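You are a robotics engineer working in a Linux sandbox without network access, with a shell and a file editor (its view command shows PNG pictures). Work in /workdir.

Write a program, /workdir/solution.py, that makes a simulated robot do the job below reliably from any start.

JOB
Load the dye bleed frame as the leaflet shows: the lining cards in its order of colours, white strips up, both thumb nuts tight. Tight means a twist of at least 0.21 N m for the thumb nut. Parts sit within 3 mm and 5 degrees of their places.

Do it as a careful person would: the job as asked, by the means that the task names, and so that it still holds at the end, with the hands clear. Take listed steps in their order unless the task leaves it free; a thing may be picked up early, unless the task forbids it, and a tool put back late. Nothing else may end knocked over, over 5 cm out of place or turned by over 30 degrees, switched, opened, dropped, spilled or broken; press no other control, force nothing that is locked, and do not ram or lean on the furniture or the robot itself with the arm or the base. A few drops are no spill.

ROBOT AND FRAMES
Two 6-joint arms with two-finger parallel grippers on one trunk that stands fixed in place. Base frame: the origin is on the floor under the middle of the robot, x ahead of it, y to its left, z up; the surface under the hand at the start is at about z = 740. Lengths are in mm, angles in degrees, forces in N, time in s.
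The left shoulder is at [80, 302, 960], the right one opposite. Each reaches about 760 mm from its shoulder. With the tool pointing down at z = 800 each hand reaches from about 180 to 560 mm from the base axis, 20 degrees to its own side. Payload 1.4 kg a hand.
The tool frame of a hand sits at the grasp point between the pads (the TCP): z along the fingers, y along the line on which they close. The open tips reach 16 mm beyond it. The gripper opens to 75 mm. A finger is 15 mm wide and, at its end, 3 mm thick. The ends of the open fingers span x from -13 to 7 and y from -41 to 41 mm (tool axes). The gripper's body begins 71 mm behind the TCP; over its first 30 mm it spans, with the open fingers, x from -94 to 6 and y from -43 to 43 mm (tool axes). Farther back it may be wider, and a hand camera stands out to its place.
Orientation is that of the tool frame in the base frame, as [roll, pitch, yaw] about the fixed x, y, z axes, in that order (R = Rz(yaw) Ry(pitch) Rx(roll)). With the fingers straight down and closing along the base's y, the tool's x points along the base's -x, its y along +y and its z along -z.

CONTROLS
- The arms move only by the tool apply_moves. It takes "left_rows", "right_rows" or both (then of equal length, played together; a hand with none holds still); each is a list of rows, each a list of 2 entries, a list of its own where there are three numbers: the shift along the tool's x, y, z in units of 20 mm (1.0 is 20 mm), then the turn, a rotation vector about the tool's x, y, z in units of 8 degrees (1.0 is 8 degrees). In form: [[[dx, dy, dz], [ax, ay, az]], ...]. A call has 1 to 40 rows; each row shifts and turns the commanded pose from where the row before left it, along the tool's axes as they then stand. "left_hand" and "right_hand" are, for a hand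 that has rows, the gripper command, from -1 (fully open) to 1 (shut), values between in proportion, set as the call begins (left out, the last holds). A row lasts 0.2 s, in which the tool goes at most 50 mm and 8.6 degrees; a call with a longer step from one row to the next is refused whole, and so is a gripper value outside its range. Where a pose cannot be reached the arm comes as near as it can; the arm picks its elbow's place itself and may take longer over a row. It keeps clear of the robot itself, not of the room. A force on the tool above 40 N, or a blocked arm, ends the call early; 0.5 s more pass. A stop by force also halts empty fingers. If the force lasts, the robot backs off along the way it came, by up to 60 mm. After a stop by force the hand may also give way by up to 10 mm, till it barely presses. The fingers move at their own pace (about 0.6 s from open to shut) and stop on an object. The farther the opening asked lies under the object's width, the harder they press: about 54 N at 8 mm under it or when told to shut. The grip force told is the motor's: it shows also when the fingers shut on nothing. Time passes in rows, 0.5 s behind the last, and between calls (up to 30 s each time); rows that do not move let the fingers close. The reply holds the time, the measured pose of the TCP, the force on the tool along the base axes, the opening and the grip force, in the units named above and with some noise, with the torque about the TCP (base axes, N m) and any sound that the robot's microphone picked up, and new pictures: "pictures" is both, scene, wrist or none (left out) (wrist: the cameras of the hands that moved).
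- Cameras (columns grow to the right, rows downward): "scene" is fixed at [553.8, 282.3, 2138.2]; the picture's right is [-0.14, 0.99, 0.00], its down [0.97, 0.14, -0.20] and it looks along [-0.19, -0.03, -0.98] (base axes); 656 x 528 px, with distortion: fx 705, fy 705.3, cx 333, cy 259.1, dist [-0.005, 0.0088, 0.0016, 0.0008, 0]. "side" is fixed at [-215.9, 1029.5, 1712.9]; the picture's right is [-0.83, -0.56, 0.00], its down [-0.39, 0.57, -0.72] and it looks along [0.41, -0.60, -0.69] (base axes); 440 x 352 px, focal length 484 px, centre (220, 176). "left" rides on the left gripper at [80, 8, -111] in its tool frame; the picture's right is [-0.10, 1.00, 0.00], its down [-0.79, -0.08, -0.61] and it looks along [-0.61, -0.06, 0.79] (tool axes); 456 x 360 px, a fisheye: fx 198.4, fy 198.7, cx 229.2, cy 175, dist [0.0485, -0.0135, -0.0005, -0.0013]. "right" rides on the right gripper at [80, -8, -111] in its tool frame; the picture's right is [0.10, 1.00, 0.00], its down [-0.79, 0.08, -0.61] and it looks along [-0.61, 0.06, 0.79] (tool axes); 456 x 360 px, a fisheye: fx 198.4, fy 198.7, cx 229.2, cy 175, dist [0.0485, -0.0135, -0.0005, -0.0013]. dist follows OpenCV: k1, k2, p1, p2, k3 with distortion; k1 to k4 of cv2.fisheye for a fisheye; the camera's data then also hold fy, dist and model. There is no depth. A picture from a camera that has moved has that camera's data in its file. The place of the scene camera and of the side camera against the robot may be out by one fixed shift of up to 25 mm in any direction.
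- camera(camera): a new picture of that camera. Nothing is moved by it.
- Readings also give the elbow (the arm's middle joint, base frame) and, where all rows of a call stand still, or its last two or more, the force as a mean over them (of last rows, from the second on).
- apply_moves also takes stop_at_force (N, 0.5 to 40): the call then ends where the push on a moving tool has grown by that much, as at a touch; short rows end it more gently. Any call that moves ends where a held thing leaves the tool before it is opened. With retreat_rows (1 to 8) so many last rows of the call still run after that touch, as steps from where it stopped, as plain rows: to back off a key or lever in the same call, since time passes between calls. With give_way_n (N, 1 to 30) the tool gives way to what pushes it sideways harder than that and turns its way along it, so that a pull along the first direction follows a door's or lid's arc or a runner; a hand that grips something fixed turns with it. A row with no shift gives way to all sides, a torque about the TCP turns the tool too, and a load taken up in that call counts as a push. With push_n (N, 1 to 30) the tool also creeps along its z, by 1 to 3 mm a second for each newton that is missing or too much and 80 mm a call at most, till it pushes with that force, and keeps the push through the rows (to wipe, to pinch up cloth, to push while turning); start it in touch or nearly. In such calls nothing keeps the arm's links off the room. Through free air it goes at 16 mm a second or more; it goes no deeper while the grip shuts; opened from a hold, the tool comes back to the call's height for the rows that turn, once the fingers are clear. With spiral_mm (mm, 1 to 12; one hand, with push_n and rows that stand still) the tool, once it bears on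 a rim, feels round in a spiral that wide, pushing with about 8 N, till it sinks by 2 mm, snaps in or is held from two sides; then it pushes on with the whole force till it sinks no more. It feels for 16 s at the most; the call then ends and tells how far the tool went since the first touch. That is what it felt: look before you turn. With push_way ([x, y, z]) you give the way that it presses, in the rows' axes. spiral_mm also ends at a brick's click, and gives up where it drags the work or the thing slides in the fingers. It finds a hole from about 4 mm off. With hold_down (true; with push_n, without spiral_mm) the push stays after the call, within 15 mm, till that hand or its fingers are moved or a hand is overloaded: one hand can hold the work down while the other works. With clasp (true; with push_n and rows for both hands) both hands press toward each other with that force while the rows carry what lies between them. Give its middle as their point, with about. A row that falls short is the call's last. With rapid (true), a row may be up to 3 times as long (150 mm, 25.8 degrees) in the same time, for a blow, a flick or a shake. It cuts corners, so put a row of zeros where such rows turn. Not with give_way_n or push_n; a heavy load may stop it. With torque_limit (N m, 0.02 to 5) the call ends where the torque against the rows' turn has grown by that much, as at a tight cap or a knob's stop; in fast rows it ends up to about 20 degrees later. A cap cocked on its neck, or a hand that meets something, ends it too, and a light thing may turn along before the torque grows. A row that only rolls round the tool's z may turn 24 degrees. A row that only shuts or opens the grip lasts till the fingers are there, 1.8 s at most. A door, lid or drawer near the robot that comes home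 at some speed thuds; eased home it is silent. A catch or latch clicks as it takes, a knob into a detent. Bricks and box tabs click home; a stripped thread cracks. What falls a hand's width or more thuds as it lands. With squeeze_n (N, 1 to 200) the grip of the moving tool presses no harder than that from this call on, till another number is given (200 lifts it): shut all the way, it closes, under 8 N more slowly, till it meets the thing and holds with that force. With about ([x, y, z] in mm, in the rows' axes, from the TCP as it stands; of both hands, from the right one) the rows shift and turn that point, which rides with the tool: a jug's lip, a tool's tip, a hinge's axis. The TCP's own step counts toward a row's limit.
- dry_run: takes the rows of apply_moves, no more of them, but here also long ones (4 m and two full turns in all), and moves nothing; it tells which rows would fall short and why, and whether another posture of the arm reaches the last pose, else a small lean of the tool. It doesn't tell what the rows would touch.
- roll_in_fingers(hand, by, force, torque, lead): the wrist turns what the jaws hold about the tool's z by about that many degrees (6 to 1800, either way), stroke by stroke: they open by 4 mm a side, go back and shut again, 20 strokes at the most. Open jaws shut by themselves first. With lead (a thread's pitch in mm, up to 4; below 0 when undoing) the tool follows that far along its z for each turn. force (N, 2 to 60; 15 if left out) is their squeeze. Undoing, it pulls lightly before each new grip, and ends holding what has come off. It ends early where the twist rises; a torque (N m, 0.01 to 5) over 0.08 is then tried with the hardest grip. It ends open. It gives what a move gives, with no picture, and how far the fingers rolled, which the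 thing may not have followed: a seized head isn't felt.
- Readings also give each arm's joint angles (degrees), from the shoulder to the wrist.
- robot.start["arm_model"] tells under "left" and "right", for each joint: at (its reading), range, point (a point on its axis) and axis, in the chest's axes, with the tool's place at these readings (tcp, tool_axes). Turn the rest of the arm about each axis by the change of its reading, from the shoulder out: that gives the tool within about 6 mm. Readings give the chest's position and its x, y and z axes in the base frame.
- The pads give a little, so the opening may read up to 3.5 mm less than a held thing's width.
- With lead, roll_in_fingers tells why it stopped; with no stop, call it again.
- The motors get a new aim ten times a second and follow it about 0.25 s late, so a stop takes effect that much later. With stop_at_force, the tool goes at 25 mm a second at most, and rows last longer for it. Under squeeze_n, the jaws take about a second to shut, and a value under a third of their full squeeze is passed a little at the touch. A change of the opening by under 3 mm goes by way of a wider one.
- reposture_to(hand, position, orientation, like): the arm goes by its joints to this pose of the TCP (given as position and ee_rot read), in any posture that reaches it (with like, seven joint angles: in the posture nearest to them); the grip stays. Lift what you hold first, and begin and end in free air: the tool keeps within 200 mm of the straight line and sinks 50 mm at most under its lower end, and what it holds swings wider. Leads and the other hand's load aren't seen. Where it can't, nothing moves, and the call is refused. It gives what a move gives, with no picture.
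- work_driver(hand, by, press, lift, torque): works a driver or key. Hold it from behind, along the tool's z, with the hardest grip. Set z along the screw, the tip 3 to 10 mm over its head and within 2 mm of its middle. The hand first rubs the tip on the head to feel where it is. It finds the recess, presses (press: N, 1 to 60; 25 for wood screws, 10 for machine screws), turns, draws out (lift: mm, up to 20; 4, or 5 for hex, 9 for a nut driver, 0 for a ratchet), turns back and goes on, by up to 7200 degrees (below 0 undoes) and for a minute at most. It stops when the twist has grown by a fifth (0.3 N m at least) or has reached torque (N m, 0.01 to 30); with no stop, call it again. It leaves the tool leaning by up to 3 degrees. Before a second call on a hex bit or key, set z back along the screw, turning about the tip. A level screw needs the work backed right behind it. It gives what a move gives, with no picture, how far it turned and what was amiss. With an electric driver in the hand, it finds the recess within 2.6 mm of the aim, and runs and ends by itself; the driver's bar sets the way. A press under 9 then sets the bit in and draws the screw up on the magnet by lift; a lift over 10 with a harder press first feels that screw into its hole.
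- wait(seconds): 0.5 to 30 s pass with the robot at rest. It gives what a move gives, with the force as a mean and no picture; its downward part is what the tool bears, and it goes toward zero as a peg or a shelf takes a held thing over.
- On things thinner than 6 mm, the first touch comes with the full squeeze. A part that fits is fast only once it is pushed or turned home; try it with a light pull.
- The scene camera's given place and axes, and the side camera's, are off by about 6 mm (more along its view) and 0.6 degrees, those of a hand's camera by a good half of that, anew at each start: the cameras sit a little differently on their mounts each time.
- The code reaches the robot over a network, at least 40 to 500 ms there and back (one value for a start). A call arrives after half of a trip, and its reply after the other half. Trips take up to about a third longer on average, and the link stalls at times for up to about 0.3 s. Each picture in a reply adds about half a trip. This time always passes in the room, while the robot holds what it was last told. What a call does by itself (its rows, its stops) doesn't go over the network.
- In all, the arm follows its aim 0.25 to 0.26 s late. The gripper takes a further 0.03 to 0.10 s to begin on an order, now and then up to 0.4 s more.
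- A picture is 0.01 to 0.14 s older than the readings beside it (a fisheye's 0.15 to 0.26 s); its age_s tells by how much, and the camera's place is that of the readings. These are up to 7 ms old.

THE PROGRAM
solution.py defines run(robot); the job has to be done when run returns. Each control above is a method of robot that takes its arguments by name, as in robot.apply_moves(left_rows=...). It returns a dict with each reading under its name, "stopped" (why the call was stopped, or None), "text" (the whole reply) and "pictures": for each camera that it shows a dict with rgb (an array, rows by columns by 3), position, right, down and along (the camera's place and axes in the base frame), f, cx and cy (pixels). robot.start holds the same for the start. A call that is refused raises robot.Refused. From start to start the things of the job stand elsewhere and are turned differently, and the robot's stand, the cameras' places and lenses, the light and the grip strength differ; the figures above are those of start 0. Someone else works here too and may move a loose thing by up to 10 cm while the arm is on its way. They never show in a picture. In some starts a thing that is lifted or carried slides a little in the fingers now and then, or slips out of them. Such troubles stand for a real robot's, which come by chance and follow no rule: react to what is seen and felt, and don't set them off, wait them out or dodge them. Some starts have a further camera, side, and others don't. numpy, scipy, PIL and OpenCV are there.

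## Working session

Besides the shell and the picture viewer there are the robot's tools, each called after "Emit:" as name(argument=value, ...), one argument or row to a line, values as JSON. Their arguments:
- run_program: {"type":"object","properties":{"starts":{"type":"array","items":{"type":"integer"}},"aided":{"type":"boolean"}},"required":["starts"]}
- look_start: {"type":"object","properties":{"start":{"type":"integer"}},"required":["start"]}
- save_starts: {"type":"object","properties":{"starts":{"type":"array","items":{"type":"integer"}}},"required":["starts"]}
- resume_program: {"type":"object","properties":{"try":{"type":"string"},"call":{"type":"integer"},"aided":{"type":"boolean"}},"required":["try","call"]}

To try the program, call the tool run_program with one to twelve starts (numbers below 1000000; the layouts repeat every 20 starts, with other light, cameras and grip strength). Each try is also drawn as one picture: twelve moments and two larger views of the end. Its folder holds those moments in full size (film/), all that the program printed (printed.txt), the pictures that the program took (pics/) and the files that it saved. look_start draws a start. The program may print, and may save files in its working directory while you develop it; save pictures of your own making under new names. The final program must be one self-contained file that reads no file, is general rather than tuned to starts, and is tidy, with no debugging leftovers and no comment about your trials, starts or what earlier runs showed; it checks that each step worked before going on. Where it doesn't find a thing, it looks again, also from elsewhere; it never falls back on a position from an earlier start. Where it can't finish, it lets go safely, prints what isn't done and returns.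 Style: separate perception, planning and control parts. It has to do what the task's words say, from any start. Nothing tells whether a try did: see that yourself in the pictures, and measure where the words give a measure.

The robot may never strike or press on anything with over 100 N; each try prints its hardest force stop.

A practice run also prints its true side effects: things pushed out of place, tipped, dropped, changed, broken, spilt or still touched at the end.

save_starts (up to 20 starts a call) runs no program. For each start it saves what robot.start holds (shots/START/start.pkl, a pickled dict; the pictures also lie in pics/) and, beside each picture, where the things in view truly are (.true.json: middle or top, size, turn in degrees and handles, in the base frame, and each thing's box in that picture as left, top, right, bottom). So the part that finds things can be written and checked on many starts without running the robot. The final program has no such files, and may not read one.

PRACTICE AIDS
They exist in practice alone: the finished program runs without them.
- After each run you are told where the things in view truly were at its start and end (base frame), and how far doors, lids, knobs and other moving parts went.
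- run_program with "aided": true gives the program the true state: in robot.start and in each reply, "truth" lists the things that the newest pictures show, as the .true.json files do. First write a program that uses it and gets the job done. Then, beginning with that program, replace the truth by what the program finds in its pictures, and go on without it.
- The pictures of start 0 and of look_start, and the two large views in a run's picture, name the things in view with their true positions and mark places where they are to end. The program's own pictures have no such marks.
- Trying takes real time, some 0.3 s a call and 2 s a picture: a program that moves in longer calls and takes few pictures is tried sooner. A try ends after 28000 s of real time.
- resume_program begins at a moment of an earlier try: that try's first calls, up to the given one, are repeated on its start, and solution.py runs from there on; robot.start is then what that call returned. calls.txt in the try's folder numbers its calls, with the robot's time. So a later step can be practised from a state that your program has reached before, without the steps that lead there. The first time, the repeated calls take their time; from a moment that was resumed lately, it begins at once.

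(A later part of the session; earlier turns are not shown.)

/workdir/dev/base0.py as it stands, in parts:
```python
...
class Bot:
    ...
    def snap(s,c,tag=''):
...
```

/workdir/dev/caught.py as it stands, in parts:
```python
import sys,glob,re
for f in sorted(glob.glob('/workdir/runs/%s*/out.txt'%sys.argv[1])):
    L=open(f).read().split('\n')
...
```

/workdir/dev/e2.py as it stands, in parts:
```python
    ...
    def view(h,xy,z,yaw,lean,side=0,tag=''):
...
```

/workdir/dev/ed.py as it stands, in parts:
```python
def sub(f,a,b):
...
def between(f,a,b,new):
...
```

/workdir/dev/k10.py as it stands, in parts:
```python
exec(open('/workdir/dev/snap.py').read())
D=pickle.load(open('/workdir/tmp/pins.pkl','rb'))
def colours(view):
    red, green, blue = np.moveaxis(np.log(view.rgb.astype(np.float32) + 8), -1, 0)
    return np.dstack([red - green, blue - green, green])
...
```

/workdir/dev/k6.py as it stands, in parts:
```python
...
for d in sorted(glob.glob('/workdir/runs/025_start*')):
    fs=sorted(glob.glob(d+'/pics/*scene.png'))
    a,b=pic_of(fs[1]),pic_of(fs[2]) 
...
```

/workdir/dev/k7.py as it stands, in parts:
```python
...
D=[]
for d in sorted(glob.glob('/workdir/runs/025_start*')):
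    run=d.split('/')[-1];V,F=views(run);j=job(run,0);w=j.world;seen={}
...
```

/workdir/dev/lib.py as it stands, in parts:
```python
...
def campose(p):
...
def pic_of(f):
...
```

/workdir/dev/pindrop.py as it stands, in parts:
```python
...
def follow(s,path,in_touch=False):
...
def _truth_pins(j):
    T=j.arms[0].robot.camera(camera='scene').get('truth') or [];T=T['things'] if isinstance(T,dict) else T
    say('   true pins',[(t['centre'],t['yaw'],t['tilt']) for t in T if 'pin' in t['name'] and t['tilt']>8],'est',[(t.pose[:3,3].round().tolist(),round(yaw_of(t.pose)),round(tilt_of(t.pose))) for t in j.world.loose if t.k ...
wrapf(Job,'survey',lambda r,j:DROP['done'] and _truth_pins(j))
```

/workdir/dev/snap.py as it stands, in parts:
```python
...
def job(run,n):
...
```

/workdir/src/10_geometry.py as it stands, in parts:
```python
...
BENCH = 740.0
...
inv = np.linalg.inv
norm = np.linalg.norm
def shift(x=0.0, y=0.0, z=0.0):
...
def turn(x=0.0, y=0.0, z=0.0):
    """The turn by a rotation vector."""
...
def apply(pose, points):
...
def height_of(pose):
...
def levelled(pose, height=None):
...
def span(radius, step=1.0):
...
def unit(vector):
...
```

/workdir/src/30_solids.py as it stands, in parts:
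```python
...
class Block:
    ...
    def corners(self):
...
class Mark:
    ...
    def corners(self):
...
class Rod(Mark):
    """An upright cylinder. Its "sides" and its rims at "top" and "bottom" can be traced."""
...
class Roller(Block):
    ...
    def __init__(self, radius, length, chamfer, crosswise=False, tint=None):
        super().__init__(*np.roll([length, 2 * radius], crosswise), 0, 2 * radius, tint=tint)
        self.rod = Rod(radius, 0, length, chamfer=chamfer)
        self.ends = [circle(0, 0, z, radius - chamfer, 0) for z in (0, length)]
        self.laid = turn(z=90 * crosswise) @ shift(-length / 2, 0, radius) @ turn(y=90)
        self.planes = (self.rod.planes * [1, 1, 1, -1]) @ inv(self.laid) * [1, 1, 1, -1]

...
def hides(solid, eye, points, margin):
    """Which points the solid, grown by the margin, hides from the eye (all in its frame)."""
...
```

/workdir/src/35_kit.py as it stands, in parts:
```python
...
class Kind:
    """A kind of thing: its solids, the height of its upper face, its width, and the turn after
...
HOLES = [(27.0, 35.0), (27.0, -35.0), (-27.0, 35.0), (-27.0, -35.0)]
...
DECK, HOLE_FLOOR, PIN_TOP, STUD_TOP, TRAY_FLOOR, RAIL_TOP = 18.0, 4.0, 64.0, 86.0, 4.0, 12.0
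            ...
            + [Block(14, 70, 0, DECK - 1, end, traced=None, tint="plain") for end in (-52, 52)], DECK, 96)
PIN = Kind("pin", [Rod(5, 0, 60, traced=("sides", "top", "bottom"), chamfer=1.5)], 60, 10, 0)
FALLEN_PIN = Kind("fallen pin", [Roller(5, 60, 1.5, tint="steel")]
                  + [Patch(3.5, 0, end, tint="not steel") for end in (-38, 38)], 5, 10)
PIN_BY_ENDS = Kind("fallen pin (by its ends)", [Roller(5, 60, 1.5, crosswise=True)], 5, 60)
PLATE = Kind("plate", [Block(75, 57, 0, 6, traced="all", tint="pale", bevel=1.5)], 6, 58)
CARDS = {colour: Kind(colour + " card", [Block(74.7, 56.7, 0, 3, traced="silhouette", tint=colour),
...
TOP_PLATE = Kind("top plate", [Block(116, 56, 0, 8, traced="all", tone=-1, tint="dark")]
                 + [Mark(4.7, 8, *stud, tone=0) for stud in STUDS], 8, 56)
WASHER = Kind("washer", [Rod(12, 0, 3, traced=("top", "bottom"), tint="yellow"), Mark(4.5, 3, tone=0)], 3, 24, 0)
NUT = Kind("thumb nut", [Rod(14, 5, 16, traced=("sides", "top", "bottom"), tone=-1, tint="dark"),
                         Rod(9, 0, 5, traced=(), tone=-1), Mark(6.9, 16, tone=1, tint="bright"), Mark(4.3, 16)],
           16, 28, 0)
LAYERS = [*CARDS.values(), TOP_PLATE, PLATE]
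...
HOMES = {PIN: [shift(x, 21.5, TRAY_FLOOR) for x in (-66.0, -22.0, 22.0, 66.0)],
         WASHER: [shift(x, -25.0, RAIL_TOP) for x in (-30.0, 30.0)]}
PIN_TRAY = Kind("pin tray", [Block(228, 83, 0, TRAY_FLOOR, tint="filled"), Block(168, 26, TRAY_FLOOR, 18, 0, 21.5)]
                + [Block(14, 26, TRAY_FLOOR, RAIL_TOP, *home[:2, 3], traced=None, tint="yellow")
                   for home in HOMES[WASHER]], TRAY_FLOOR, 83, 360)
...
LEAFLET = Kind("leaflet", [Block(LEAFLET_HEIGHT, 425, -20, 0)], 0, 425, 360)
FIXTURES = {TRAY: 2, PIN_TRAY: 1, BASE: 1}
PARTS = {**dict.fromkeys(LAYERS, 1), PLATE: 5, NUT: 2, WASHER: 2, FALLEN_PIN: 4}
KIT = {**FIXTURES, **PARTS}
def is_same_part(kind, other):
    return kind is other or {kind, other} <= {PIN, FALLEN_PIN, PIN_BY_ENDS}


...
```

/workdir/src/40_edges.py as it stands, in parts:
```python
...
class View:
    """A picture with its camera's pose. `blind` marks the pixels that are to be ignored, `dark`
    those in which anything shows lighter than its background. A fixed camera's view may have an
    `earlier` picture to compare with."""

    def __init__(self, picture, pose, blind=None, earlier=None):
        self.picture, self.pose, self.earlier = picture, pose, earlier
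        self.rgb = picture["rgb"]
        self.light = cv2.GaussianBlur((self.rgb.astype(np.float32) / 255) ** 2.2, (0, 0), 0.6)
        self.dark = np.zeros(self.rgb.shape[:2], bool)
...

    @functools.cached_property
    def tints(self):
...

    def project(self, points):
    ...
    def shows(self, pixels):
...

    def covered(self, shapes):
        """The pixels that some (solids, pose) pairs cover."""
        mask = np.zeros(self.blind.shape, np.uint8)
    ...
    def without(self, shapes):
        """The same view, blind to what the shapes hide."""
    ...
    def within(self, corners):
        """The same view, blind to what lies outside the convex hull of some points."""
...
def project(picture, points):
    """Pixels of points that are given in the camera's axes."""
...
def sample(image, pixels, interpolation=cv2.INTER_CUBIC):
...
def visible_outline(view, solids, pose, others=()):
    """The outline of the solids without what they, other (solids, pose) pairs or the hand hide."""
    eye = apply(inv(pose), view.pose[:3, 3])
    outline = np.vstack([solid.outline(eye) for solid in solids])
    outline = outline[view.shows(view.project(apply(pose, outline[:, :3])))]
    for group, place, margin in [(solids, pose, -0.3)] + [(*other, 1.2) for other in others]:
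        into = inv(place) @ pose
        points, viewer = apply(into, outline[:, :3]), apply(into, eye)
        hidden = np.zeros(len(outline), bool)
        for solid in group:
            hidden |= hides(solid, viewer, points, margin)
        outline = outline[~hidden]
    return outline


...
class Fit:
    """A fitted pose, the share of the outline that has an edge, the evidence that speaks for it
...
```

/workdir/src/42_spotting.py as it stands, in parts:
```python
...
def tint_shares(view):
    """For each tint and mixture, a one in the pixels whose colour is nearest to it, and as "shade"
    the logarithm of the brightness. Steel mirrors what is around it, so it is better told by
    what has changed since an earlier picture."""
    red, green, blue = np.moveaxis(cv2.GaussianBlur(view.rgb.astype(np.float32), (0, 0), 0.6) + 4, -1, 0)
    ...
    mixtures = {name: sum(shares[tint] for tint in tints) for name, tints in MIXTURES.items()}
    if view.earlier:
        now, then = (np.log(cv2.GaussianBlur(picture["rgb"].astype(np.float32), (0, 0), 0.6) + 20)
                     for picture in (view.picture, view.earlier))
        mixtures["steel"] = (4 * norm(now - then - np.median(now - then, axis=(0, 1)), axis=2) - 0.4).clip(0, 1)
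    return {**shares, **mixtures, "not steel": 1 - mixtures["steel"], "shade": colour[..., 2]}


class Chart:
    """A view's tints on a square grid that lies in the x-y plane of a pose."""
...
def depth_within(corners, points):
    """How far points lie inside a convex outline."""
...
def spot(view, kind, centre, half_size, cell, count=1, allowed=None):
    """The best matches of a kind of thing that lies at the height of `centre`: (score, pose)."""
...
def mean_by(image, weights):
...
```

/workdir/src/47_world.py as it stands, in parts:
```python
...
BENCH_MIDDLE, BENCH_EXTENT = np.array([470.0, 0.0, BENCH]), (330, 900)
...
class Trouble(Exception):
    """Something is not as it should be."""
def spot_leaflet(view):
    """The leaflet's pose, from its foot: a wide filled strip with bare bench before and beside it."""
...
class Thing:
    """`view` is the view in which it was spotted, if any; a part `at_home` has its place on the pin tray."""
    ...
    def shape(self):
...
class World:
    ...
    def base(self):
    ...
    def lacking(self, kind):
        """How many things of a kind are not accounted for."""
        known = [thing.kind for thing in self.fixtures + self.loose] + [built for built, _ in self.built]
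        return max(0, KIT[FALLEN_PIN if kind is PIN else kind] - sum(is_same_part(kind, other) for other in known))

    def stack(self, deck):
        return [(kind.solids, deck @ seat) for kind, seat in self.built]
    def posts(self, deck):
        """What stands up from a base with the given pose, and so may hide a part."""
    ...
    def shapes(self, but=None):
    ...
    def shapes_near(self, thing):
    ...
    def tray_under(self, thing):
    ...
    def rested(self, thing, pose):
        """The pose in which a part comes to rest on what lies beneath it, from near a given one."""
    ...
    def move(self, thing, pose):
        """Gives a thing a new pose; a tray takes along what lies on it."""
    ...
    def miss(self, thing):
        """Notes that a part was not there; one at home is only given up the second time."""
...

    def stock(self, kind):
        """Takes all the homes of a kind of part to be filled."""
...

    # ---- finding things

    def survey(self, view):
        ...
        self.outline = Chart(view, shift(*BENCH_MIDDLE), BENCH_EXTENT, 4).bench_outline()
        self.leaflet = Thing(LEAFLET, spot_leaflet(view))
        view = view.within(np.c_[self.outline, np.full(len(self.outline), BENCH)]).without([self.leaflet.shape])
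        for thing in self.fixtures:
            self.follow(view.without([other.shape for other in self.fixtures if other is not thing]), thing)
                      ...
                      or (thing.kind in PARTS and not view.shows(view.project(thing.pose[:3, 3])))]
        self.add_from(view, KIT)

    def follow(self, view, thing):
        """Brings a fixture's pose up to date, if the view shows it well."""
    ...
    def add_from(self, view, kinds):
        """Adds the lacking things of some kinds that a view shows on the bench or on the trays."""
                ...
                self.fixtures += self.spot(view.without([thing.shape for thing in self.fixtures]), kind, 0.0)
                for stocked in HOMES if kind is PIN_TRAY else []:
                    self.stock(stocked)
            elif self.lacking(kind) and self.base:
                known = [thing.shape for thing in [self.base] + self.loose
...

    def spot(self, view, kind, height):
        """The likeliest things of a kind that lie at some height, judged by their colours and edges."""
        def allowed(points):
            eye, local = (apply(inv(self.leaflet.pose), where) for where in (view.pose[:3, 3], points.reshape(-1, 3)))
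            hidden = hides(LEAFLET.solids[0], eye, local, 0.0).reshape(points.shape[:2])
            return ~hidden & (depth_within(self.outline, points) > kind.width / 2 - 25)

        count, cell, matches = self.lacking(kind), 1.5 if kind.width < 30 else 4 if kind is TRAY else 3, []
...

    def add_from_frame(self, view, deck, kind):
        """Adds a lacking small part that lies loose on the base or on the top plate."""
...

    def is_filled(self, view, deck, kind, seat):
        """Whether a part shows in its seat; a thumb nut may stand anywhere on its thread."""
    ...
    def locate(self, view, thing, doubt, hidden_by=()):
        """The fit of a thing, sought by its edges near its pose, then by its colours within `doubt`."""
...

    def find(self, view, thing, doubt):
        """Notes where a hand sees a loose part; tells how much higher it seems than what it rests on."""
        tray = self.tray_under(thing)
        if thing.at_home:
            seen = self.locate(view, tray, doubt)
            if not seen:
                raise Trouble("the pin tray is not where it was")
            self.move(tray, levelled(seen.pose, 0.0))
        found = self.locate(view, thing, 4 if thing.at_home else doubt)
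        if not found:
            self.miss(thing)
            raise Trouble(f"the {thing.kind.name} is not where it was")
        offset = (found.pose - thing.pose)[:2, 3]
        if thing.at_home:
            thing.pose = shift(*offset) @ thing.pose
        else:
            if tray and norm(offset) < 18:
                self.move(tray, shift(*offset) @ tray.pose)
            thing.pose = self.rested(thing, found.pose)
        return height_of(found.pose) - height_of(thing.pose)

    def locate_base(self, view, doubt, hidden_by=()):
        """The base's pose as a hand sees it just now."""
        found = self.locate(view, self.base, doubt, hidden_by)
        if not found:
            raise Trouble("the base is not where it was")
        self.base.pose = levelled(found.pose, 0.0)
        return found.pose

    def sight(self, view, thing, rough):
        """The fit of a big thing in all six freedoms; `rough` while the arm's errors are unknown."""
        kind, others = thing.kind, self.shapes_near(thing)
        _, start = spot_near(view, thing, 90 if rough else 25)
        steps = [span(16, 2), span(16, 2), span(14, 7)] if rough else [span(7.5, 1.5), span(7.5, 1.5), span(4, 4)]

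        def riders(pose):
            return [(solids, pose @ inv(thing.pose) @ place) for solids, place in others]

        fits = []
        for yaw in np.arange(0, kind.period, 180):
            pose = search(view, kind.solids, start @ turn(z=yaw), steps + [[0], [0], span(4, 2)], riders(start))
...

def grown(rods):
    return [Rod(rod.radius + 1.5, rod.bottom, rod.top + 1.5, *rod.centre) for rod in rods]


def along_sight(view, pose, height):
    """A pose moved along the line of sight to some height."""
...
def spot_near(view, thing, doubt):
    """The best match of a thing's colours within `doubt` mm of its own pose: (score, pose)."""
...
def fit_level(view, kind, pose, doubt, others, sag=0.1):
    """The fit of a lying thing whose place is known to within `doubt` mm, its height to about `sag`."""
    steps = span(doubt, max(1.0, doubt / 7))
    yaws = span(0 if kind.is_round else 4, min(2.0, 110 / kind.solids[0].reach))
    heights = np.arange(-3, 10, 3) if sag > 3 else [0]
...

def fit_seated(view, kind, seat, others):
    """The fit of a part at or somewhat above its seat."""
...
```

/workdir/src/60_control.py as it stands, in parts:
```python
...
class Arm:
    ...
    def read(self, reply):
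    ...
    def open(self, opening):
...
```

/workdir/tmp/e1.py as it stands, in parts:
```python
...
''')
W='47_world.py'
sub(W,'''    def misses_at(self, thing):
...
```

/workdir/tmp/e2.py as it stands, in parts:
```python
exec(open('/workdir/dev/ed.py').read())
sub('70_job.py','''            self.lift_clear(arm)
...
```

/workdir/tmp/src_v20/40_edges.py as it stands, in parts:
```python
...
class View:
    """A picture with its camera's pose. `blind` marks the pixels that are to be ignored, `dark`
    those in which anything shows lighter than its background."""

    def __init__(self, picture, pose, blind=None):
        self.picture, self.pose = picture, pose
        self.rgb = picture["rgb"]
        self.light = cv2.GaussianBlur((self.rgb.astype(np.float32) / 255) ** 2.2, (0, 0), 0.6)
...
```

```bash
cd /workdir && cp -r src tmp/src_before_pins && cat dev/ed.py && cat > dev/m1.py <<'E'
exec(open('/workdir/dev/ed.py').read())
sub('42_spotting','''    """For each tint and mixture, a one in the pixels whose colour is nearest to it, and as "shade"
    the logarithm of the brightness. Steel mirrors what is around it, so it is better told by
    what has changed since an earlier picture."""''','''    """For each tint and mixture, a one in the pixels whose colour is nearest to it; "colour" is in
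    the palette's terms. Steel mirrors what is around it, so it is better told by what has changed
    in hue since an earlier picture."""''')
sub('42_spotting','''        mixtures["steel"] = (4 * norm(now - then - np.median(now - then, axis=(0, 1)), axis=2) - 0.4).clip(0, 1)
    return {**shares, **mixtures, "not steel": 1 - mixtures["steel"], "shade": colour[..., 2]}''','''        change = now - then - np.median(now - then, axis=(0, 1))
        mixtures["steel"] = (6 * norm(change - 0.75 * change.mean(axis=2, keepdims=True), axis=2) - 0.4).clip(0, 1)
    return {**shares, **mixtures, "not steel": 1 - mixtures["steel"], "colour": colour, "shade": colour[..., 2]}''')
sub('40_edges','''    for group, place, margin in [(solids, pose, -0.3)] + [(*other, 1.2) for other in others]:
        into = inv(place) @ pose
        points, viewer = apply(into, outline[:, :3]), apply(into, eye)
        hidden = np.zeros(len(outline), bool)
        for solid in group:
            hidden |= hides(solid, viewer, points, margin)
        outline = outline[~hidden]
    return outline
''','''    points = apply(pose, outline[:, :3])
    return outline[~(view.hidden(points, [(solids, pose)], -0.3) | view.hidden(points, others, 1.2))]
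''')
sub('40_edges','''    eye = apply(inv(pose), view.pose[:3, 3])
    outline = np.vstack([solid.outline(eye) for solid in solids])
''','''    outline = np.vstack([solid.outline(apply(inv(pose), view.pose[:3, 3])) for solid in solids])
''')
sub('40_edges','''    def covered(self, shapes):
        """The pixels that some (solids, pose) pairs cover."""''','''    def hidden(self, points, shapes, margin=0.0):
        """Which points lie behind some (solids, pose) pairs that are grown by a margin."""
        hidden = np.zeros(points[..., 0].size, bool)
        for solids, pose in shapes:
            eye, local = apply(inv(pose), self.pose[:3, 3]), apply(inv(pose), points.reshape(-1, 3))
            for solid in solids:
                hidden |= hides(solid, eye, local, margin)
        return hidden.reshape(points.shape[:-1])

    def covered(self, shapes):
        """The pixels that some shapes cover."""''')
sub('47_world','''            eye, local = (apply(inv(self.leaflet.pose), where) for where in (view.pose[:3, 3], points.reshape(-1, 3)))
            hidden = hides(LEAFLET.solids[0], eye, local, 0.0).reshape(points.shape[:2])
            return ~hidden & (depth_within(self.outline, points) > kind.width / 2 - 25)
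''','''            on_bench = depth_within(self.outline, points) > kind.width / 2 - 25
            return on_bench & ~view.hidden(points, [self.leaflet.shape])
''')
sub('30_solids','''        self.laid = turn(z=90 * crosswise) @ shift(-length / 2, 0, radius) @ turn(y=90)
''','''        self.axis = turn(z=90 * crosswise) @ shift(z=radius)
        self.laid = self.axis @ shift(x=-length / 2) @ turn(y=90)
''')
sub('35_kit','''chamfer=1.5)], 60, 10, 0)''','''tint="steel", chamfer=1.5)], 60, 10, 0)''')
sub('35_kit','''PLATE = Kind("plate"''','''ROLLERS = [FALLEN_PIN, PIN_BY_ENDS]
PLATE = Kind("plate"''')
sub('35_kit','''{PIN, FALLEN_PIN, PIN_BY_ENDS}''','''{PIN, *ROLLERS}''')
sub('47_world','''    steps = span(doubt, max(1.0, doubt / 7))
''','''    if kind in ROLLERS:
        return fit_roller(view, kind.solids[0], pose, int(doubt), others)
    steps = span(doubt, max(1.0, doubt / 7))
''')
sub('47_world','''def fit_seated(''','''def fit_roller(view, roller, pose, doubt, others):
    """The fit of a fallen pin. Its edges are soft, so it is sought as a grey ridge between two flanks.
    Its place along its length is left alone as far as it is seen end on."""
    axis, best = pose @ roller.axis, Fit(pose)
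    lengthwise = int(round(doubt * (1 - abs(unit(view.pose[:3, 3] - axis[:3, 3]) @ axis[:3, 0])) ** 2))
    along = np.abs(span(38))[:, None]
    body, beyond = ((area / area.sum()).astype(np.float32) for area in (along < 29, along > 32))
    for yaw in span(3 + doubt, 1.5):
        chart = Chart(view, axis @ turn(z=yaw), (lengthwise + 40, doubt + 10), 1)
        colour = cv2.blur(sample(view.tints["colour"], chart.pixels, cv2.INTER_LINEAR), (1, 3))
        crest = cv2.blur(colour, (3, 1))
        steps = np.array([[crest - np.roll(colour, side * width, axis=1) for side in (1, -1)] for width in range(4, 8)])
        ridge = np.hypot(norm(steps[..., :2], axis=-1), 0.6 * steps[..., 2].clip(0)).min(axis=1).mean(axis=0)
        ridge *= np.exp(-(norm(crest[..., :2], axis=2) / 0.45) ** 2)
        seen = (chart.seen & ~view.hidden(chart.points, others)).astype(np.float32)
        ridge = 1.5 * seen * ridge / (ridge + 0.2)
        support = (mean_by(ridge, body) / mean_by(seen, body).clip(0.6) - mean_by(ridge, beyond) / 2)[40:-40, 10:-10]
        if support.max() > best.support:
            x, y = np.unravel_index(support.argmax(), support.shape)
            best = Fit(axis @ turn(z=yaw) @ shift(x - lengthwise, y - doubt) @ inv(roller.axis), support.max())
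    return best


def fit_seated(''')
E
python3 dev/m1.py
```

```text
def sub(f,a,b):
    f='/workdir/src/'+f if '/' not in f else f
    s=open(f).read();assert s.count(a)==1,(f,s.count(a),a);open(f,'w').write(s.replace(a,b))
def between(f,a,b,new):
    f='/workdir/src/'+f if '/' not in f else f
    s=open(f).read();assert s.count(a)==1,(f,s.count(a),a);i=s.index(a);j=s.index(b,i+len(a)) if b else len(s);open(f,'w').write(s[:i]+new+s[j:])Traceback (most recent call last):
  File "/workdir/dev/m1.py", line 2, in <module>
    sub('42_spotting','''    """For each tint and mixture, a one in the pixels whose colour is nearest to it, and as "shade"
    ~~~^^^^^^^^^^^^^^^^^^^^^^^^^^^^^^^^^^^^^^^^^^^^^^^^^^^^^^^^^^^^^^^^^^^^^^^^^^^^^^^^^^^^^^^^^^^^^^^^^^^^^^^^^^^^^^^^^^^^^
        the logarithm of the brightness. Steel mirrors what is around it, so it is better told by
        ^^^^^^^^^^^^^^^^^^^^^^^^^^^^^^^^^^^^^^^^^^^^^^^^^^^^^^^^^^^^^^^^^^^^^^^^^^^^^^^^^^^^^^^^^
        what has changed since an earlier picture."""''','''    """For each tint and mixture, a one in the pixels whose colour is nearest to it; "colour" is in
        ^^^^^^^^^^^^^^^^^^^^^^^^^^^^^^^^^^^^^^^^^^^^^^^^^^^^^^^^^^^^^^^^^^^^^^^^^^^^^^^^^^^^^^^^^^^^^^^^^^^^^^^^^^^^^^^^^^^^^^^^^^^^^^^^^^^^^^^^^^^^^^^^^^^^^^^
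        the palette's terms. Steel mirrors what is around it, so it is better told by what has changed
        ^^^^^^^^^^^^^^^^^^^^^^^^^^^^^^^^^^^^^^^^^^^^^^^^^^^^^^^^^^^^^^^^^^^^^^^^^^^^^^^^^^^^^^^^^^^^^^
        in hue since an earlier picture."""''')
        ^^^^^^^^^^^^^^^^^^^^^^^^^^^^^^^^^^^^^^^
  File "<string>", line 3, in sub
FileNotFoundError: [Errno 2] No such file or directory: '/workdir/src/42_spotting'
```

```bash
cd /workdir && sed -i "s#f='/workdir/src/'+f if '/' not in f else f#f='/workdir/src/'+f.replace('.py','')+'.py' if '/' not in f else f#" dev/ed.py && python3 dev/m1.py && cat > dev/m2.py <<'E'
exec(open('/workdir/dev/ed.py').read())
sub('35_kit','''WASHER: 2, FALLEN_PIN: 4}''','''WASHER: 2, FALLEN_PIN: 4, PIN: 4}''')
sub('47_world','''KIT[FALLEN_PIN if kind is PIN else kind]''','''KIT[kind]''')
between('47_world','''            elif self.lacking(kind) and self.base:''','''    def spot(self''','''            elif self.lacking(kind) and self.base and (kind is not PIN or view.earlier):
                known = self.stack(self.base.pose) + self.distractions(view, kind)
                for part in self.spot(view.without(known), kind, RAIL_TOP * (kind in LAYERS + [WASHER])):
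                    part.pose = self.rested(part, along_sight(view, part.pose, height_of(self.rested(part, part.pose))))
                    self.loose.append(part)

    def distractions(self, view, kind):
        """The shapes that might be taken for a lacking part."""
        if not is_same_part(kind, PIN):
            return [thing.shape for thing in [self.base] + self.loose]
        if not view.earlier:
            return self.shapes()
        places = self.homes(PIN) + [self.base.pose @ shift(*hole, HOLE_FLOOR) for hole in HOLES]
        return ([(grown(PIN.solids, 3.0), place) for place in places]
                + [thing.shape for thing in self.loose if is_same_part(thing.kind, PIN)])

''')
between('47_world','''    def stock(self, kind):''','''    # ---- finding things''','''''')
sub('47_world','''    def stack(self, deck):''','''    def homes(self, kind):
        return [tray.pose @ home for tray in self.trays if tray.kind is PIN_TRAY for home in HOMES[kind]]

    def stack(self, deck):''')
sub('47_world','''                for stocked in HOMES if kind is PIN_TRAY else []:
                    self.stock(stocked)
''','''                if kind is PIN_TRAY:
                    self.loose += [Thing(part, home, at_home=True) for part in HOMES for home in self.homes(part)]
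''')
sub('47_world','''def grown(rods):
    return [Rod(rod.radius + 1.5, rod.bottom, rod.top + 1.5, *rod.centre) for rod in rods]''','''def grown(rods, margin):
    return [Rod(rod.radius + margin, rod.bottom, rod.top + margin, *rod.centre) for rod in rods]''')
E
python3 dev/m2.py && cat > dev/k11.py <<'E'
exec(open('/workdir/dev/snap.py').read())
import re
_l=is_likely
LOG=[]
def is_likely(kind,score,support):
    if is_same_part(kind,PIN): LOG.append((kind.name[0],score,support));
    return _l(kind,score,support)
for d in sorted(glob.glob('/workdir/runs/025_start*')):
    fs=sorted(glob.glob(d+'/pics/*scene.png'));a=pic_of(fs[1]);j=job(d.split('/')[-1],0);w=j.world
    lines=[l for l in open(d+'/out.txt') if 'true pins' in l];last=None;n=0
    for k,l in enumerate(lines):
        T=eval(l[l.index('true pins')+9:l.index(' est')])
        key=[tuple(np.round(np.array(t[0])/5)) for t in T]
        if key==last or n>=3: continue
        last=key;n+=1
        b=pic_of(fs[2+2*k]);v=View(b,campose(b)@j.scene_error,earlier=a)
        w.loose=[t for t in w.loose if not is_same_part(t.kind,PIN)];w.outline
        for t in w.fixtures: w.follow(v.without([o.shape for o in w.fixtures if o is not t]),t)
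        v=v.within(np.c_[w.outline,np.full(len(w.outline),BENCH)]).without([w.leaflet.shape]).without(w.distractions(v,PIN))
        out=[]
        for kind in (FALLEN_PIN,PIN):
            for score,pose in spot(v,kind,BENCH_MIDDLE,BENCH_EXTENT,1.5,3):
                f=fit_level(v,kind,pose,4,[])
                if score>0.2: out.append('%s %.2f*%.2f=%.2f (%.0f %.0f)'%(kind.name[0],score,f.support,score*(.2+f.support),*f.pose[:2,3]))
        print(d[-4:],[(int(t[0][0]),int(t[0][1]),t[2]) for t in T],out,flush=True)
E
python3 dev/k11.py
```

```text
2000 [(373, 254, 90)] ['f 0.89*0.96=1.03 (370 254)', 'f 0.31*0.43=0.19 (337 249)', 'f 0.27*0.29=0.13 (400 253)', 'p 0.73*0.91=0.81 (361 252)', 'p 0.71*0.84=0.74 (397 250)', 'p 0.52*0.80=0.52 (369 252)']
2000 [(442, 316, 90)] ['f 0.39*0.24=0.17 (437 319)', 'p 0.45*0.72=0.41 (448 325)', 'p 0.41*0.61=0.33 (449 308)', 'p 0.36*0.19=0.14 (335 238)']
2000 [(73, 525, 65)] ['p 0.36*0.29=0.18 (335 242)']
2001 [(473, 308, 66)] ['f 0.46*0.72=0.42 (460 314)', 'f 0.25*0.18=0.09 (483 295)', 'p 0.50*0.43=0.31 (474 290)', 'p 0.47*0.53=0.34 (451 304)', 'p 0.43*0.63=0.36 (446 290)']
2001 [(476, 307, 67)] ['f 0.48*0.26=0.22 (470 303)', 'f 0.28*0.33=0.15 (492 325)', 'f 0.23*0.44=0.15 (447 317)', 'p 0.75*0.86=0.80 (479 314)', 'p 0.52*0.91=0.57 (401 172)', 'p 0.46*0.05=0.12 (425 261)']
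2002 [] ['f 0.29*0.26=0.13 (366 279)', 'p 0.84*0.74=0.80 (380 293)', 'p 0.22*0.55=0.17 (385 298)']
2003 [(448, 361, 90)] ['f 0.86*0.75=0.82 (454 367)', 'f 0.29*0.27=0.13 (462 338)', 'f 0.26*0.25=0.11 (445 396)', 'p 0.67*0.59=0.53 (465 322)', 'p 0.65*0.73=0.60 (447 364)', 'p 0.53*0.65=0.45 (458 345)']
2003 [] ['f 0.63*0.49=0.43 (341 182)', 'f 0.59*0.52=0.43 (423 183)', 'f 0.59*0.59=0.47 (305 47)', 'p 0.71*0.53=0.51 (347 147)', 'p 0.70*0.39=0.42 (431 148)', 'p 0.69*0.55=0.52 (372 434)']
2003 [(292, 41, 90)] ['f 0.63*0.50=0.44 (341 182)', 'f 0.59*0.52=0.43 (423 183)', 'f 0.59*0.58=0.46 (305 47)', 'p 0.71*0.49=0.49 (347 147)', 'p 0.71*0.41=0.43 (431 146)', 'p 0.70*0.65=0.59 (372 437)']
2004 [(515, 206, 90)] ['f 0.88*0.84=0.92 (520 215)', 'f 0.28*0.41=0.17 (533 236)', 'f 0.27*0.47=0.18 (503 192)', 'p 0.68*0.74=0.65 (537 236)', 'p 0.67*0.53=0.49 (503 195)', 'p 0.49*0.73=0.46 (517 198)']
2004 [(373, 275, 90)] ['f 0.73*0.71=0.67 (380 280)', 'f 0.58*0.18=0.22 (485 371)', 'f 0.51*0.18=0.19 (512 448)', 'p 0.65*0.73=0.61 (402 269)', 'p 0.63*0.58=0.49 (506 358)', 'p 0.59*0.68=0.52 (393 274)']
2005 [(401, 212, 90)] ['f 0.82*0.77=0.79 (393 219)', 'f 0.28*0.37=0.16 (380 243)', 'f 0.26*0.27=0.12 (410 192)', 'p 0.71*0.54=0.52 (396 231)', 'p 0.66*0.57=0.51 (415 190)', 'p 0.55*0.53=0.40 (403 212)']
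2005 [(432, 145, 23)] ['f 0.34*0.20=0.14 (426 152)', 'f 0.26*0.20=0.11 (399 149)', 'p 0.80*0.54=0.59 (423 147)', 'p 0.50*0.68=0.44 (431 154)', 'p 0.34*0.62=0.28 (433 141)']
2005 [(393, 177, 90), (382, 92, 90)] ['f 0.87*0.93=0.98 (374 98)', 'f 0.85*0.86=0.90 (384 183)', 'f 0.26*0.27=0.12 (364 123)', 'p 0.69*0.35=0.38 (387 120)', 'p 0.68*0.45=0.44 (394 69)', 'p 0.65*0.35=0.36 (411 197)']
2008 [(443, 261, 90)] ['f 0.86*0.92=0.96 (433 259)', 'f 0.29*0.40=0.17 (406 260)', 'f 0.27*0.24=0.12 (462 261)', 'p 0.70*0.76=0.67 (460 258)', 'p 0.69*0.73=0.64 (422 257)', 'p 0.51*0.84=0.53 (454 258)']
2008 [(437, 343, 90)] ['f 0.87*0.87=0.93 (425 341)', 'f 0.54*0.30=0.27 (364 572)', 'f 0.50*0.31=0.25 (372 455)', 'p 0.73*0.51=0.52 (436 365)', 'p 0.68*0.69=0.61 (436 314)', 'p 0.55*0.55=0.41 (431 325)']
2008 [(431, 366, 90)] ['f 0.86*0.84=0.89 (420 366)', 'f 0.66*0.25=0.30 (314 463)', 'f 0.58*0.09=0.17 (375 472)', 'p 0.71*0.57=0.54 (434 387)', 'p 0.69*0.53=0.50 (331 425)', 'p 0.68*0.54=0.50 (376 495)']
2010 [(366, 267, 90)] ['f 0.84*0.84=0.87 (360 269)', 'f 0.29*0.55=0.22 (332 270)', 'f 0.27*0.34=0.15 (391 268)', 'p 0.71*0.74=0.67 (351 263)', 'p 0.68*0.69=0.61 (388 269)', 'p 0.55*0.61=0.45 (379 266)']
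2010 [(255, 600, 180)] ['f 0.54*0.22=0.23 (250 605)', 'f 0.36*0.68=0.32 (438 7)', 'f 0.29*0.32=0.15 (468 21)', 'p 0.84*0.96=0.98 (250 604)', 'p 0.75*0.77=0.73 (256 594)', 'p 0.45*0.57=0.34 (417 55)']
2010 [(255, 600, 180), (371, 183, 90)] ['f 0.87*0.89=0.96 (366 184)', 'f 0.54*0.22=0.23 (250 605)', 'f 0.36*0.68=0.32 (438 7)', 'p 0.84*0.95=0.97 (250 604)', 'p 0.76*0.78=0.74 (256 593)', 'p 0.70*0.69=0.62 (383 158)']
2011 [(371, 333, 84)] ['f 0.69*0.86=0.73 (371 342)', 'f 0.31*0.43=0.20 (398 349)', 'f 0.21*0.35=0.12 (391 324)', 'p 0.62*0.66=0.53 (372 316)', 'p 0.58*0.76=0.55 (377 356)', 'p 0.56*0.61=0.45 (371 352)']
2011 [(455, 276, 180), (441, 233, 90)] ['f 0.88*0.95=1.02 (439 245)', 'f 0.39*0.34=0.21 (396 352)', 'f 0.28*0.28=0.13 (461 227)', 'p 0.70*0.51=0.50 (410 256)', 'p 0.66*0.65=0.56 (451 225)', 'p 0.59*0.81=0.60 (377 356)']
2014 [(394, 313, 90)] ['f 0.76*0.99=0.90 (412 319)', 'f 0.27*0.24=0.12 (411 290)', 'f 0.27*0.55=0.20 (413 353)', 'p 0.66*0.27=0.31 (394 283)', 'p 0.65*0.46=0.43 (391 329)', 'p 0.40*0.28=0.19 (393 283)']
2014 [(394, 313, 90), (379, 207, 69)] ['f 0.76*0.99=0.91 (412 319)', 'f 0.61*0.60=0.49 (399 213)', 'f 0.27*0.22=0.11 (412 290)', 'p 0.66*0.24=0.29 (394 283)', 'p 0.65*0.49=0.45 (391 328)', 'p 0.60*0.65=0.51 (396 200)']
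2014 [(394, 313, 90), (390, 412, 90)] ['f 0.80*0.94=0.91 (407 420)', 'f 0.76*0.99=0.91 (412 319)', 'f 0.27*0.22=0.11 (411 290)', 'p 0.66*0.26=0.30 (394 283)', 'p 0.65*0.47=0.44 (391 328)', 'p 0.65*0.42=0.40 (415 405)']
2018 [(387, -194, 90)] ['f 0.89*0.92=1.00 (385 -194)', 'f 0.29*0.36=0.16 (407 -216)', 'f 0.28*0.34=0.15 (367 -175)', 'p 0.71*0.49=0.49 (352 -175)', 'p 0.66*0.50=0.46 (387 -208)', 'p 0.47*0.50=0.33 (366 -179)']
2018 [(91, -557, 83)] ['f 0.91*0.89=1.00 (400 -291)', 'f 0.62*0.71=0.56 (503 137)', 'f 0.54*0.69=0.48 (534 108)', 'p 0.72*0.69=0.64 (367 -228)', 'p 0.71*0.91=0.78 (408 -296)', 'p 0.69*0.65=0.59 (369 -277)']
2018 [(395, -278, 90)] ['f 0.91*0.89=0.99 (400 -291)', 'f 0.62*0.72=0.57 (504 137)', 'f 0.54*0.71=0.49 (534 108)', 'p 0.73*0.65=0.62 (367 -228)', 'p 0.70*0.96=0.82 (408 -296)', 'p 0.70*0.51=0.50 (367 -276)']
2019 [(445, 320, 86)] ['f 0.81*0.75=0.76 (435 323)', 'f 0.26*0.26=0.12 (416 344)', 'f 0.26*0.24=0.11 (455 300)', 'p 0.63*0.69=0.56 (457 299)', 'p 0.58*0.61=0.46 (429 323)', 'p 0.44*0.61=0.35 (452 300)']
2019 [(485, 219, 90)] ['f 0.88*0.84=0.91 (475 220)', 'f 0.29*0.31=0.15 (500 205)', 'f 0.26*0.34=0.14 (453 235)', 'p 0.67*0.74=0.63 (502 193)', 'p 0.67*0.39=0.39 (464 214)', 'p 0.52*0.62=0.43 (471 215)']
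2019 [(498, 342, 90)] ['f 0.82*0.83=0.84 (488 345)', 'f 0.63*0.09=0.19 (435 440)', 'f 0.62*0.26=0.29 (368 449)', 'p 0.64*0.49=0.44 (481 301)', 'p 0.62*0.39=0.37 (508 340)', 'p 0.62*0.27=0.29 (382 446)']
```

```bash
cd /workdir && cat > dev/m3.py <<'E'
exec(open('/workdir/dev/ed.py').read())
# --- pictures
sub('40_edges','''    those in which anything shows lighter than its background. A fixed camera's view may have an
    `earlier` picture to compare with."""

    def __init__(self, picture, pose, blind=None, earlier=None):
        self.picture, self.pose, self.earlier = picture, pose, earlier
''','''    those in which anything shows lighter than its background."""

    def __init__(self, picture, pose, blind=None):
        self.picture, self.pose = picture, pose
''')
between('42_spotting','''    """For each tint and mixture''','''    red, green, blue''','''    """For each tint and mixture, a one in the pixels whose colour is nearest to it; and the colour
    itself in the palette's terms."""
''')
between('42_spotting','''    if view.earlier:''','''class Chart''','''    return {**shares, **mixtures, "not steel": 1 - mixtures["steel"], "colour": colour, "shade": colour[..., 2]}


def compared(view, earlier):
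    """A fixed camera's view in which all counts as steel that has changed since an earlier picture.
    Changes of hue count most, since those of brightness may be shadows."""
    now, then = (np.log(cv2.GaussianBlur(picture["rgb"].astype(np.float32), (0, 0), 0.6) + 20)
                 for picture in (view.picture, earlier))
    change = now - then - np.median(now - then, axis=(0, 1))
    steel = (6 * norm(change - 0.75 * change.mean(axis=2, keepdims=True), axis=2) - 0.4).clip(0, 1)
    view = copy.copy(view)
    view.tints = {**view.tints, "steel": steel, "not steel": 1 - steel}
    return view


''')
# --- kit
sub('35_kit''','''PARTS = {**dict.fromkeys(LAYERS, 1), PLATE: 5, NUT: 2, WASHER: 2, FALLEN_PIN: 4, PIN: 4}
KIT = {**FIXTURES, **PARTS}''','''PARTS = {**dict.fromkeys(LAYERS, 1), PLATE: 5, NUT: 2, WASHER: 2}
KIT = {**FIXTURES, **PARTS, PIN: 4, FALLEN_PIN: 4}''')
# --- world
sub('47_world','''        self.add_from(view, KIT)
''','''        self.add_from(view, [*FIXTURES, *PARTS])
''')
sub('47_world','''        self.leaflet = Thing(LEAFLET, spot_leaflet(view))
        view = view.within(np.c_[self.outline, np.full(len(self.outline), BENCH)]).without([self.leaflet.shape])
''','''        self.leaflet = Thing(LEAFLET, spot_leaflet(view))
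        view = self.bench_in(view)
''')
sub('47_world','''    def follow(self, view, thing):''','''    def bench_in(self, view):
        return view.within(np.c_[self.outline, np.full(len(self.outline), BENCH)]).without([self.leaflet.shape])

    def follow(self, view, thing):''')
between('47_world','''            elif self.lacking(kind) and self.base and''','''    def spot(self''','''            elif self.lacking(kind) and self.base:
                known = [thing.shape for thing in [self.base] + self.loose + self.trays * (kind is FALLEN_PIN)]
                known += self.stack(self.base.pose)
                for part in self.spot(view.without(known), kind, RAIL_TOP * (kind in LAYERS + [WASHER])):
                    self.loose.append(self.grounded(view, part))

    def grounded(self, view, thing):
        """A thing moved along the line of sight till it rests on what is beneath it."""
        thing.pose = self.rested(thing, along_sight(view, thing.pose, height_of(self.rested(thing, thing.pose))))
        return thing

''')
between('47_world','''    def add_from_frame(''','''    def is_filled(''','''    def suspects(self, scene, earlier, kind):
        """Where a lacking part may be: a pin where the scene has changed, or a part back at its home."""
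        things = []
        if kind is PIN:
            places = self.homes(PIN) + [self.base.pose @ shift(*hole, HOLE_FLOOR) for hole in HOLES]
            view = compared(self.bench_in(scene), earlier).without([([Rod(8, 0, 63)], place) for place in places])
            things = [self.grounded(view, Thing(lie, pose)) for lie, least in ((FALLEN_PIN, 0.33), (PIN, 0.5))
                      for score, pose in spot(view, lie, BENCH_MIDDLE, BENCH_EXTENT, 1.5, 4) if score > least]
        things += [Thing(kind, home, at_home=True) for home in self.homes(kind)]
        return [thing for thing in things if all(norm((thing.pose - other.pose)[:2, 3]) > 12 for other in self.loose)]

    def add_if_seen(self, view, thing):
        found = self.locate(view, thing, 10)
        if found:
            thing.pose = thing.pose if thing.at_home else self.rested(thing, found.pose)
            self.loose.append(thing)

    def add_from_top(self, view, deck, kind):
        """Adds a lacking washer or thumb nut that lies loose on the top plate."""
        top = next(deck @ seat @ shift(z=built.face) for built, seat in self.built if built is TOP_PLATE)
        view = view.without([shape for shape in self.stack(deck) if height_of(shape[1]) > height_of(top) - 1])
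        score, pose = spot_near(view, Thing(kind, top), 60)
        found = fit_level(view, kind, pose, 4, self.posts(deck))
        if self.lacking(kind) and is_likely(kind, score, found.support):
            self.loose.append(Thing(kind, levelled(found.pose), view))

''')
sub('47_world','''for home in HOMES[kind]]

    def stack''','''for home in HOMES.get(kind, [])]

    def stack''')
between('47_world','''def grown(''','''def along_sight''','')
between('47_world','''    def find(self, view, thing, doubt):''','''    def locate_base''','''    def find(self, view, thing, doubt):
        """Notes where a hand sees a loose part; tells how much higher it seems than what it rests on."""
        if thing.kind in ROLLERS:
            return self.find_roller(view, thing, doubt)
        tray = self.tray_under(thing)
        if thing.at_home:
            seen = self.locate(view, tray, doubt)
            if not seen:
                raise Trouble("the pin tray is not where it was")
            self.move(tray, levelled(seen.pose, 0.0))
        found = self.require(view, thing, 4 if thing.at_home else doubt)
        offset = (found.pose - thing.pose)[:2, 3]
        if thing.at_home:
            thing.pose = shift(*offset) @ thing.pose
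        else:
            if tray and norm(offset) < 18:
                self.move(tray, shift(*offset) @ tray.pose)
            thing.pose = self.rested(thing, found.pose)
        return height_of(found.pose) - height_of(thing.pose)

    def find_roller(self, view, pin, doubt):
        """A fallen pin beside a fixture is placed by that, which also tells the height and may hide it."""
        def gap(fixture):
            return -depth_within(apply(fixture.pose, fixture.kind.solids[0].corners()[[0, 4, 6, 2]])[:, :2], pin.pose[:3, 3])

        fixture, sag = min(self.fixtures, key=gap), 0.0
        seen = gap(fixture) < 45 and self.locate(view, fixture, 10)
        if seen:
            pose, sag = levelled(seen.pose, 0.0) @ inv(fixture.pose) @ pin.pose, height_of(seen.pose)
            self.move(fixture, levelled(seen.pose, 0.0))
            pin.pose, doubt = pose, doubt if doubt > 10 else 3
        crest = apply(pin.pose @ pin.kind.solids[0].axis, [(x, 0, 0) for x in span(27, 3)])
        if not seen or np.mean(view.shows(view.project(crest)) & ~view.hidden(crest, self.shapes_near(pin), 1.5)) > 0.6:
            found = self.require(view, Thing(pin.kind, shift(z=sag) @ pin.pose), doubt)
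            pin.pose = self.rested(pin, shift(z=-sag) @ found.pose)
        return sag

    def require(self, view, thing, doubt):
        found = self.locate(view, thing, doubt)
        if not found:
            self.miss(thing)
            raise Trouble(f"the {thing.kind.name} is not where it was")
        return found

''')
E
python3 dev/m3.py && grep -n "shapes_near\|shapes(" src/*.py
```

```text
src/47_world.py:94:    def shapes(self, but=None):
src/47_world.py:98:    def shapes_near(self, thing):
src/47_world.py:99:        return [shape for shape in self.shapes(thing) if norm((shape[1] - thing.pose)[:2, 3]) < 200]
src/47_world.py:235:                  for solids, pose in self.shapes_near(thing)] + list(hidden_by)
src/47_world.py:275:        if not seen or np.mean(view.shows(view.project(crest)) & ~view.hidden(crest, self.shapes_near(pin), 1.5)) > 0.6:
src/47_world.py:297:        kind, others = thing.kind, self.shapes_near(thing)
src/50_planning.py:167:        return tips, floor_under(tips, world.shapes_near(thing), height_of(thing.pose) + 2)
src/50_planning.py:189:    kind, obstacles = thing.kind, obstacles or Obstacles(world.shapes(but=thing))
src/50_planning.py:238:    obstacles = Obstacles(world.shapes())
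src/50_planning.py:254:    obstacles, body = Obstacles(world.shapes()), part_spheres(kind)
src/50_planning.py:288:        obstacles = Obstacles(world.shapes(but=thing))
src/50_planning.py:313:    others = Obstacles([shape for shape in world.shapes() if not any(shape[1] is rider.pose for rider in riders)])
src/50_planning.py:317:    obstacles = Obstacles(world.shapes(but=tray))
src/60_control.py:41:    def shapes(self):
src/70_job.py:28:        arm.follow(plan_route(arm, joints, arm.spheres(), Obstacles(self.world.shapes())))
src/70_job.py:37:        joints = viewpoint(arm, target, yaw, lean, distance, Obstacles(self.world.shapes()))
src/70_job.py:54:            [shape for arm in self.arms for shape in arm.shapes()])
src/70_job.py:174:        _, plan = plan_rest(arm, kind, held, places, Obstacles(self.world.shapes()))
src/70_job.py:335:            _, placement = plan_filling(arm, slot, arm.load.pose, world, Obstacles(world.shapes()))
```

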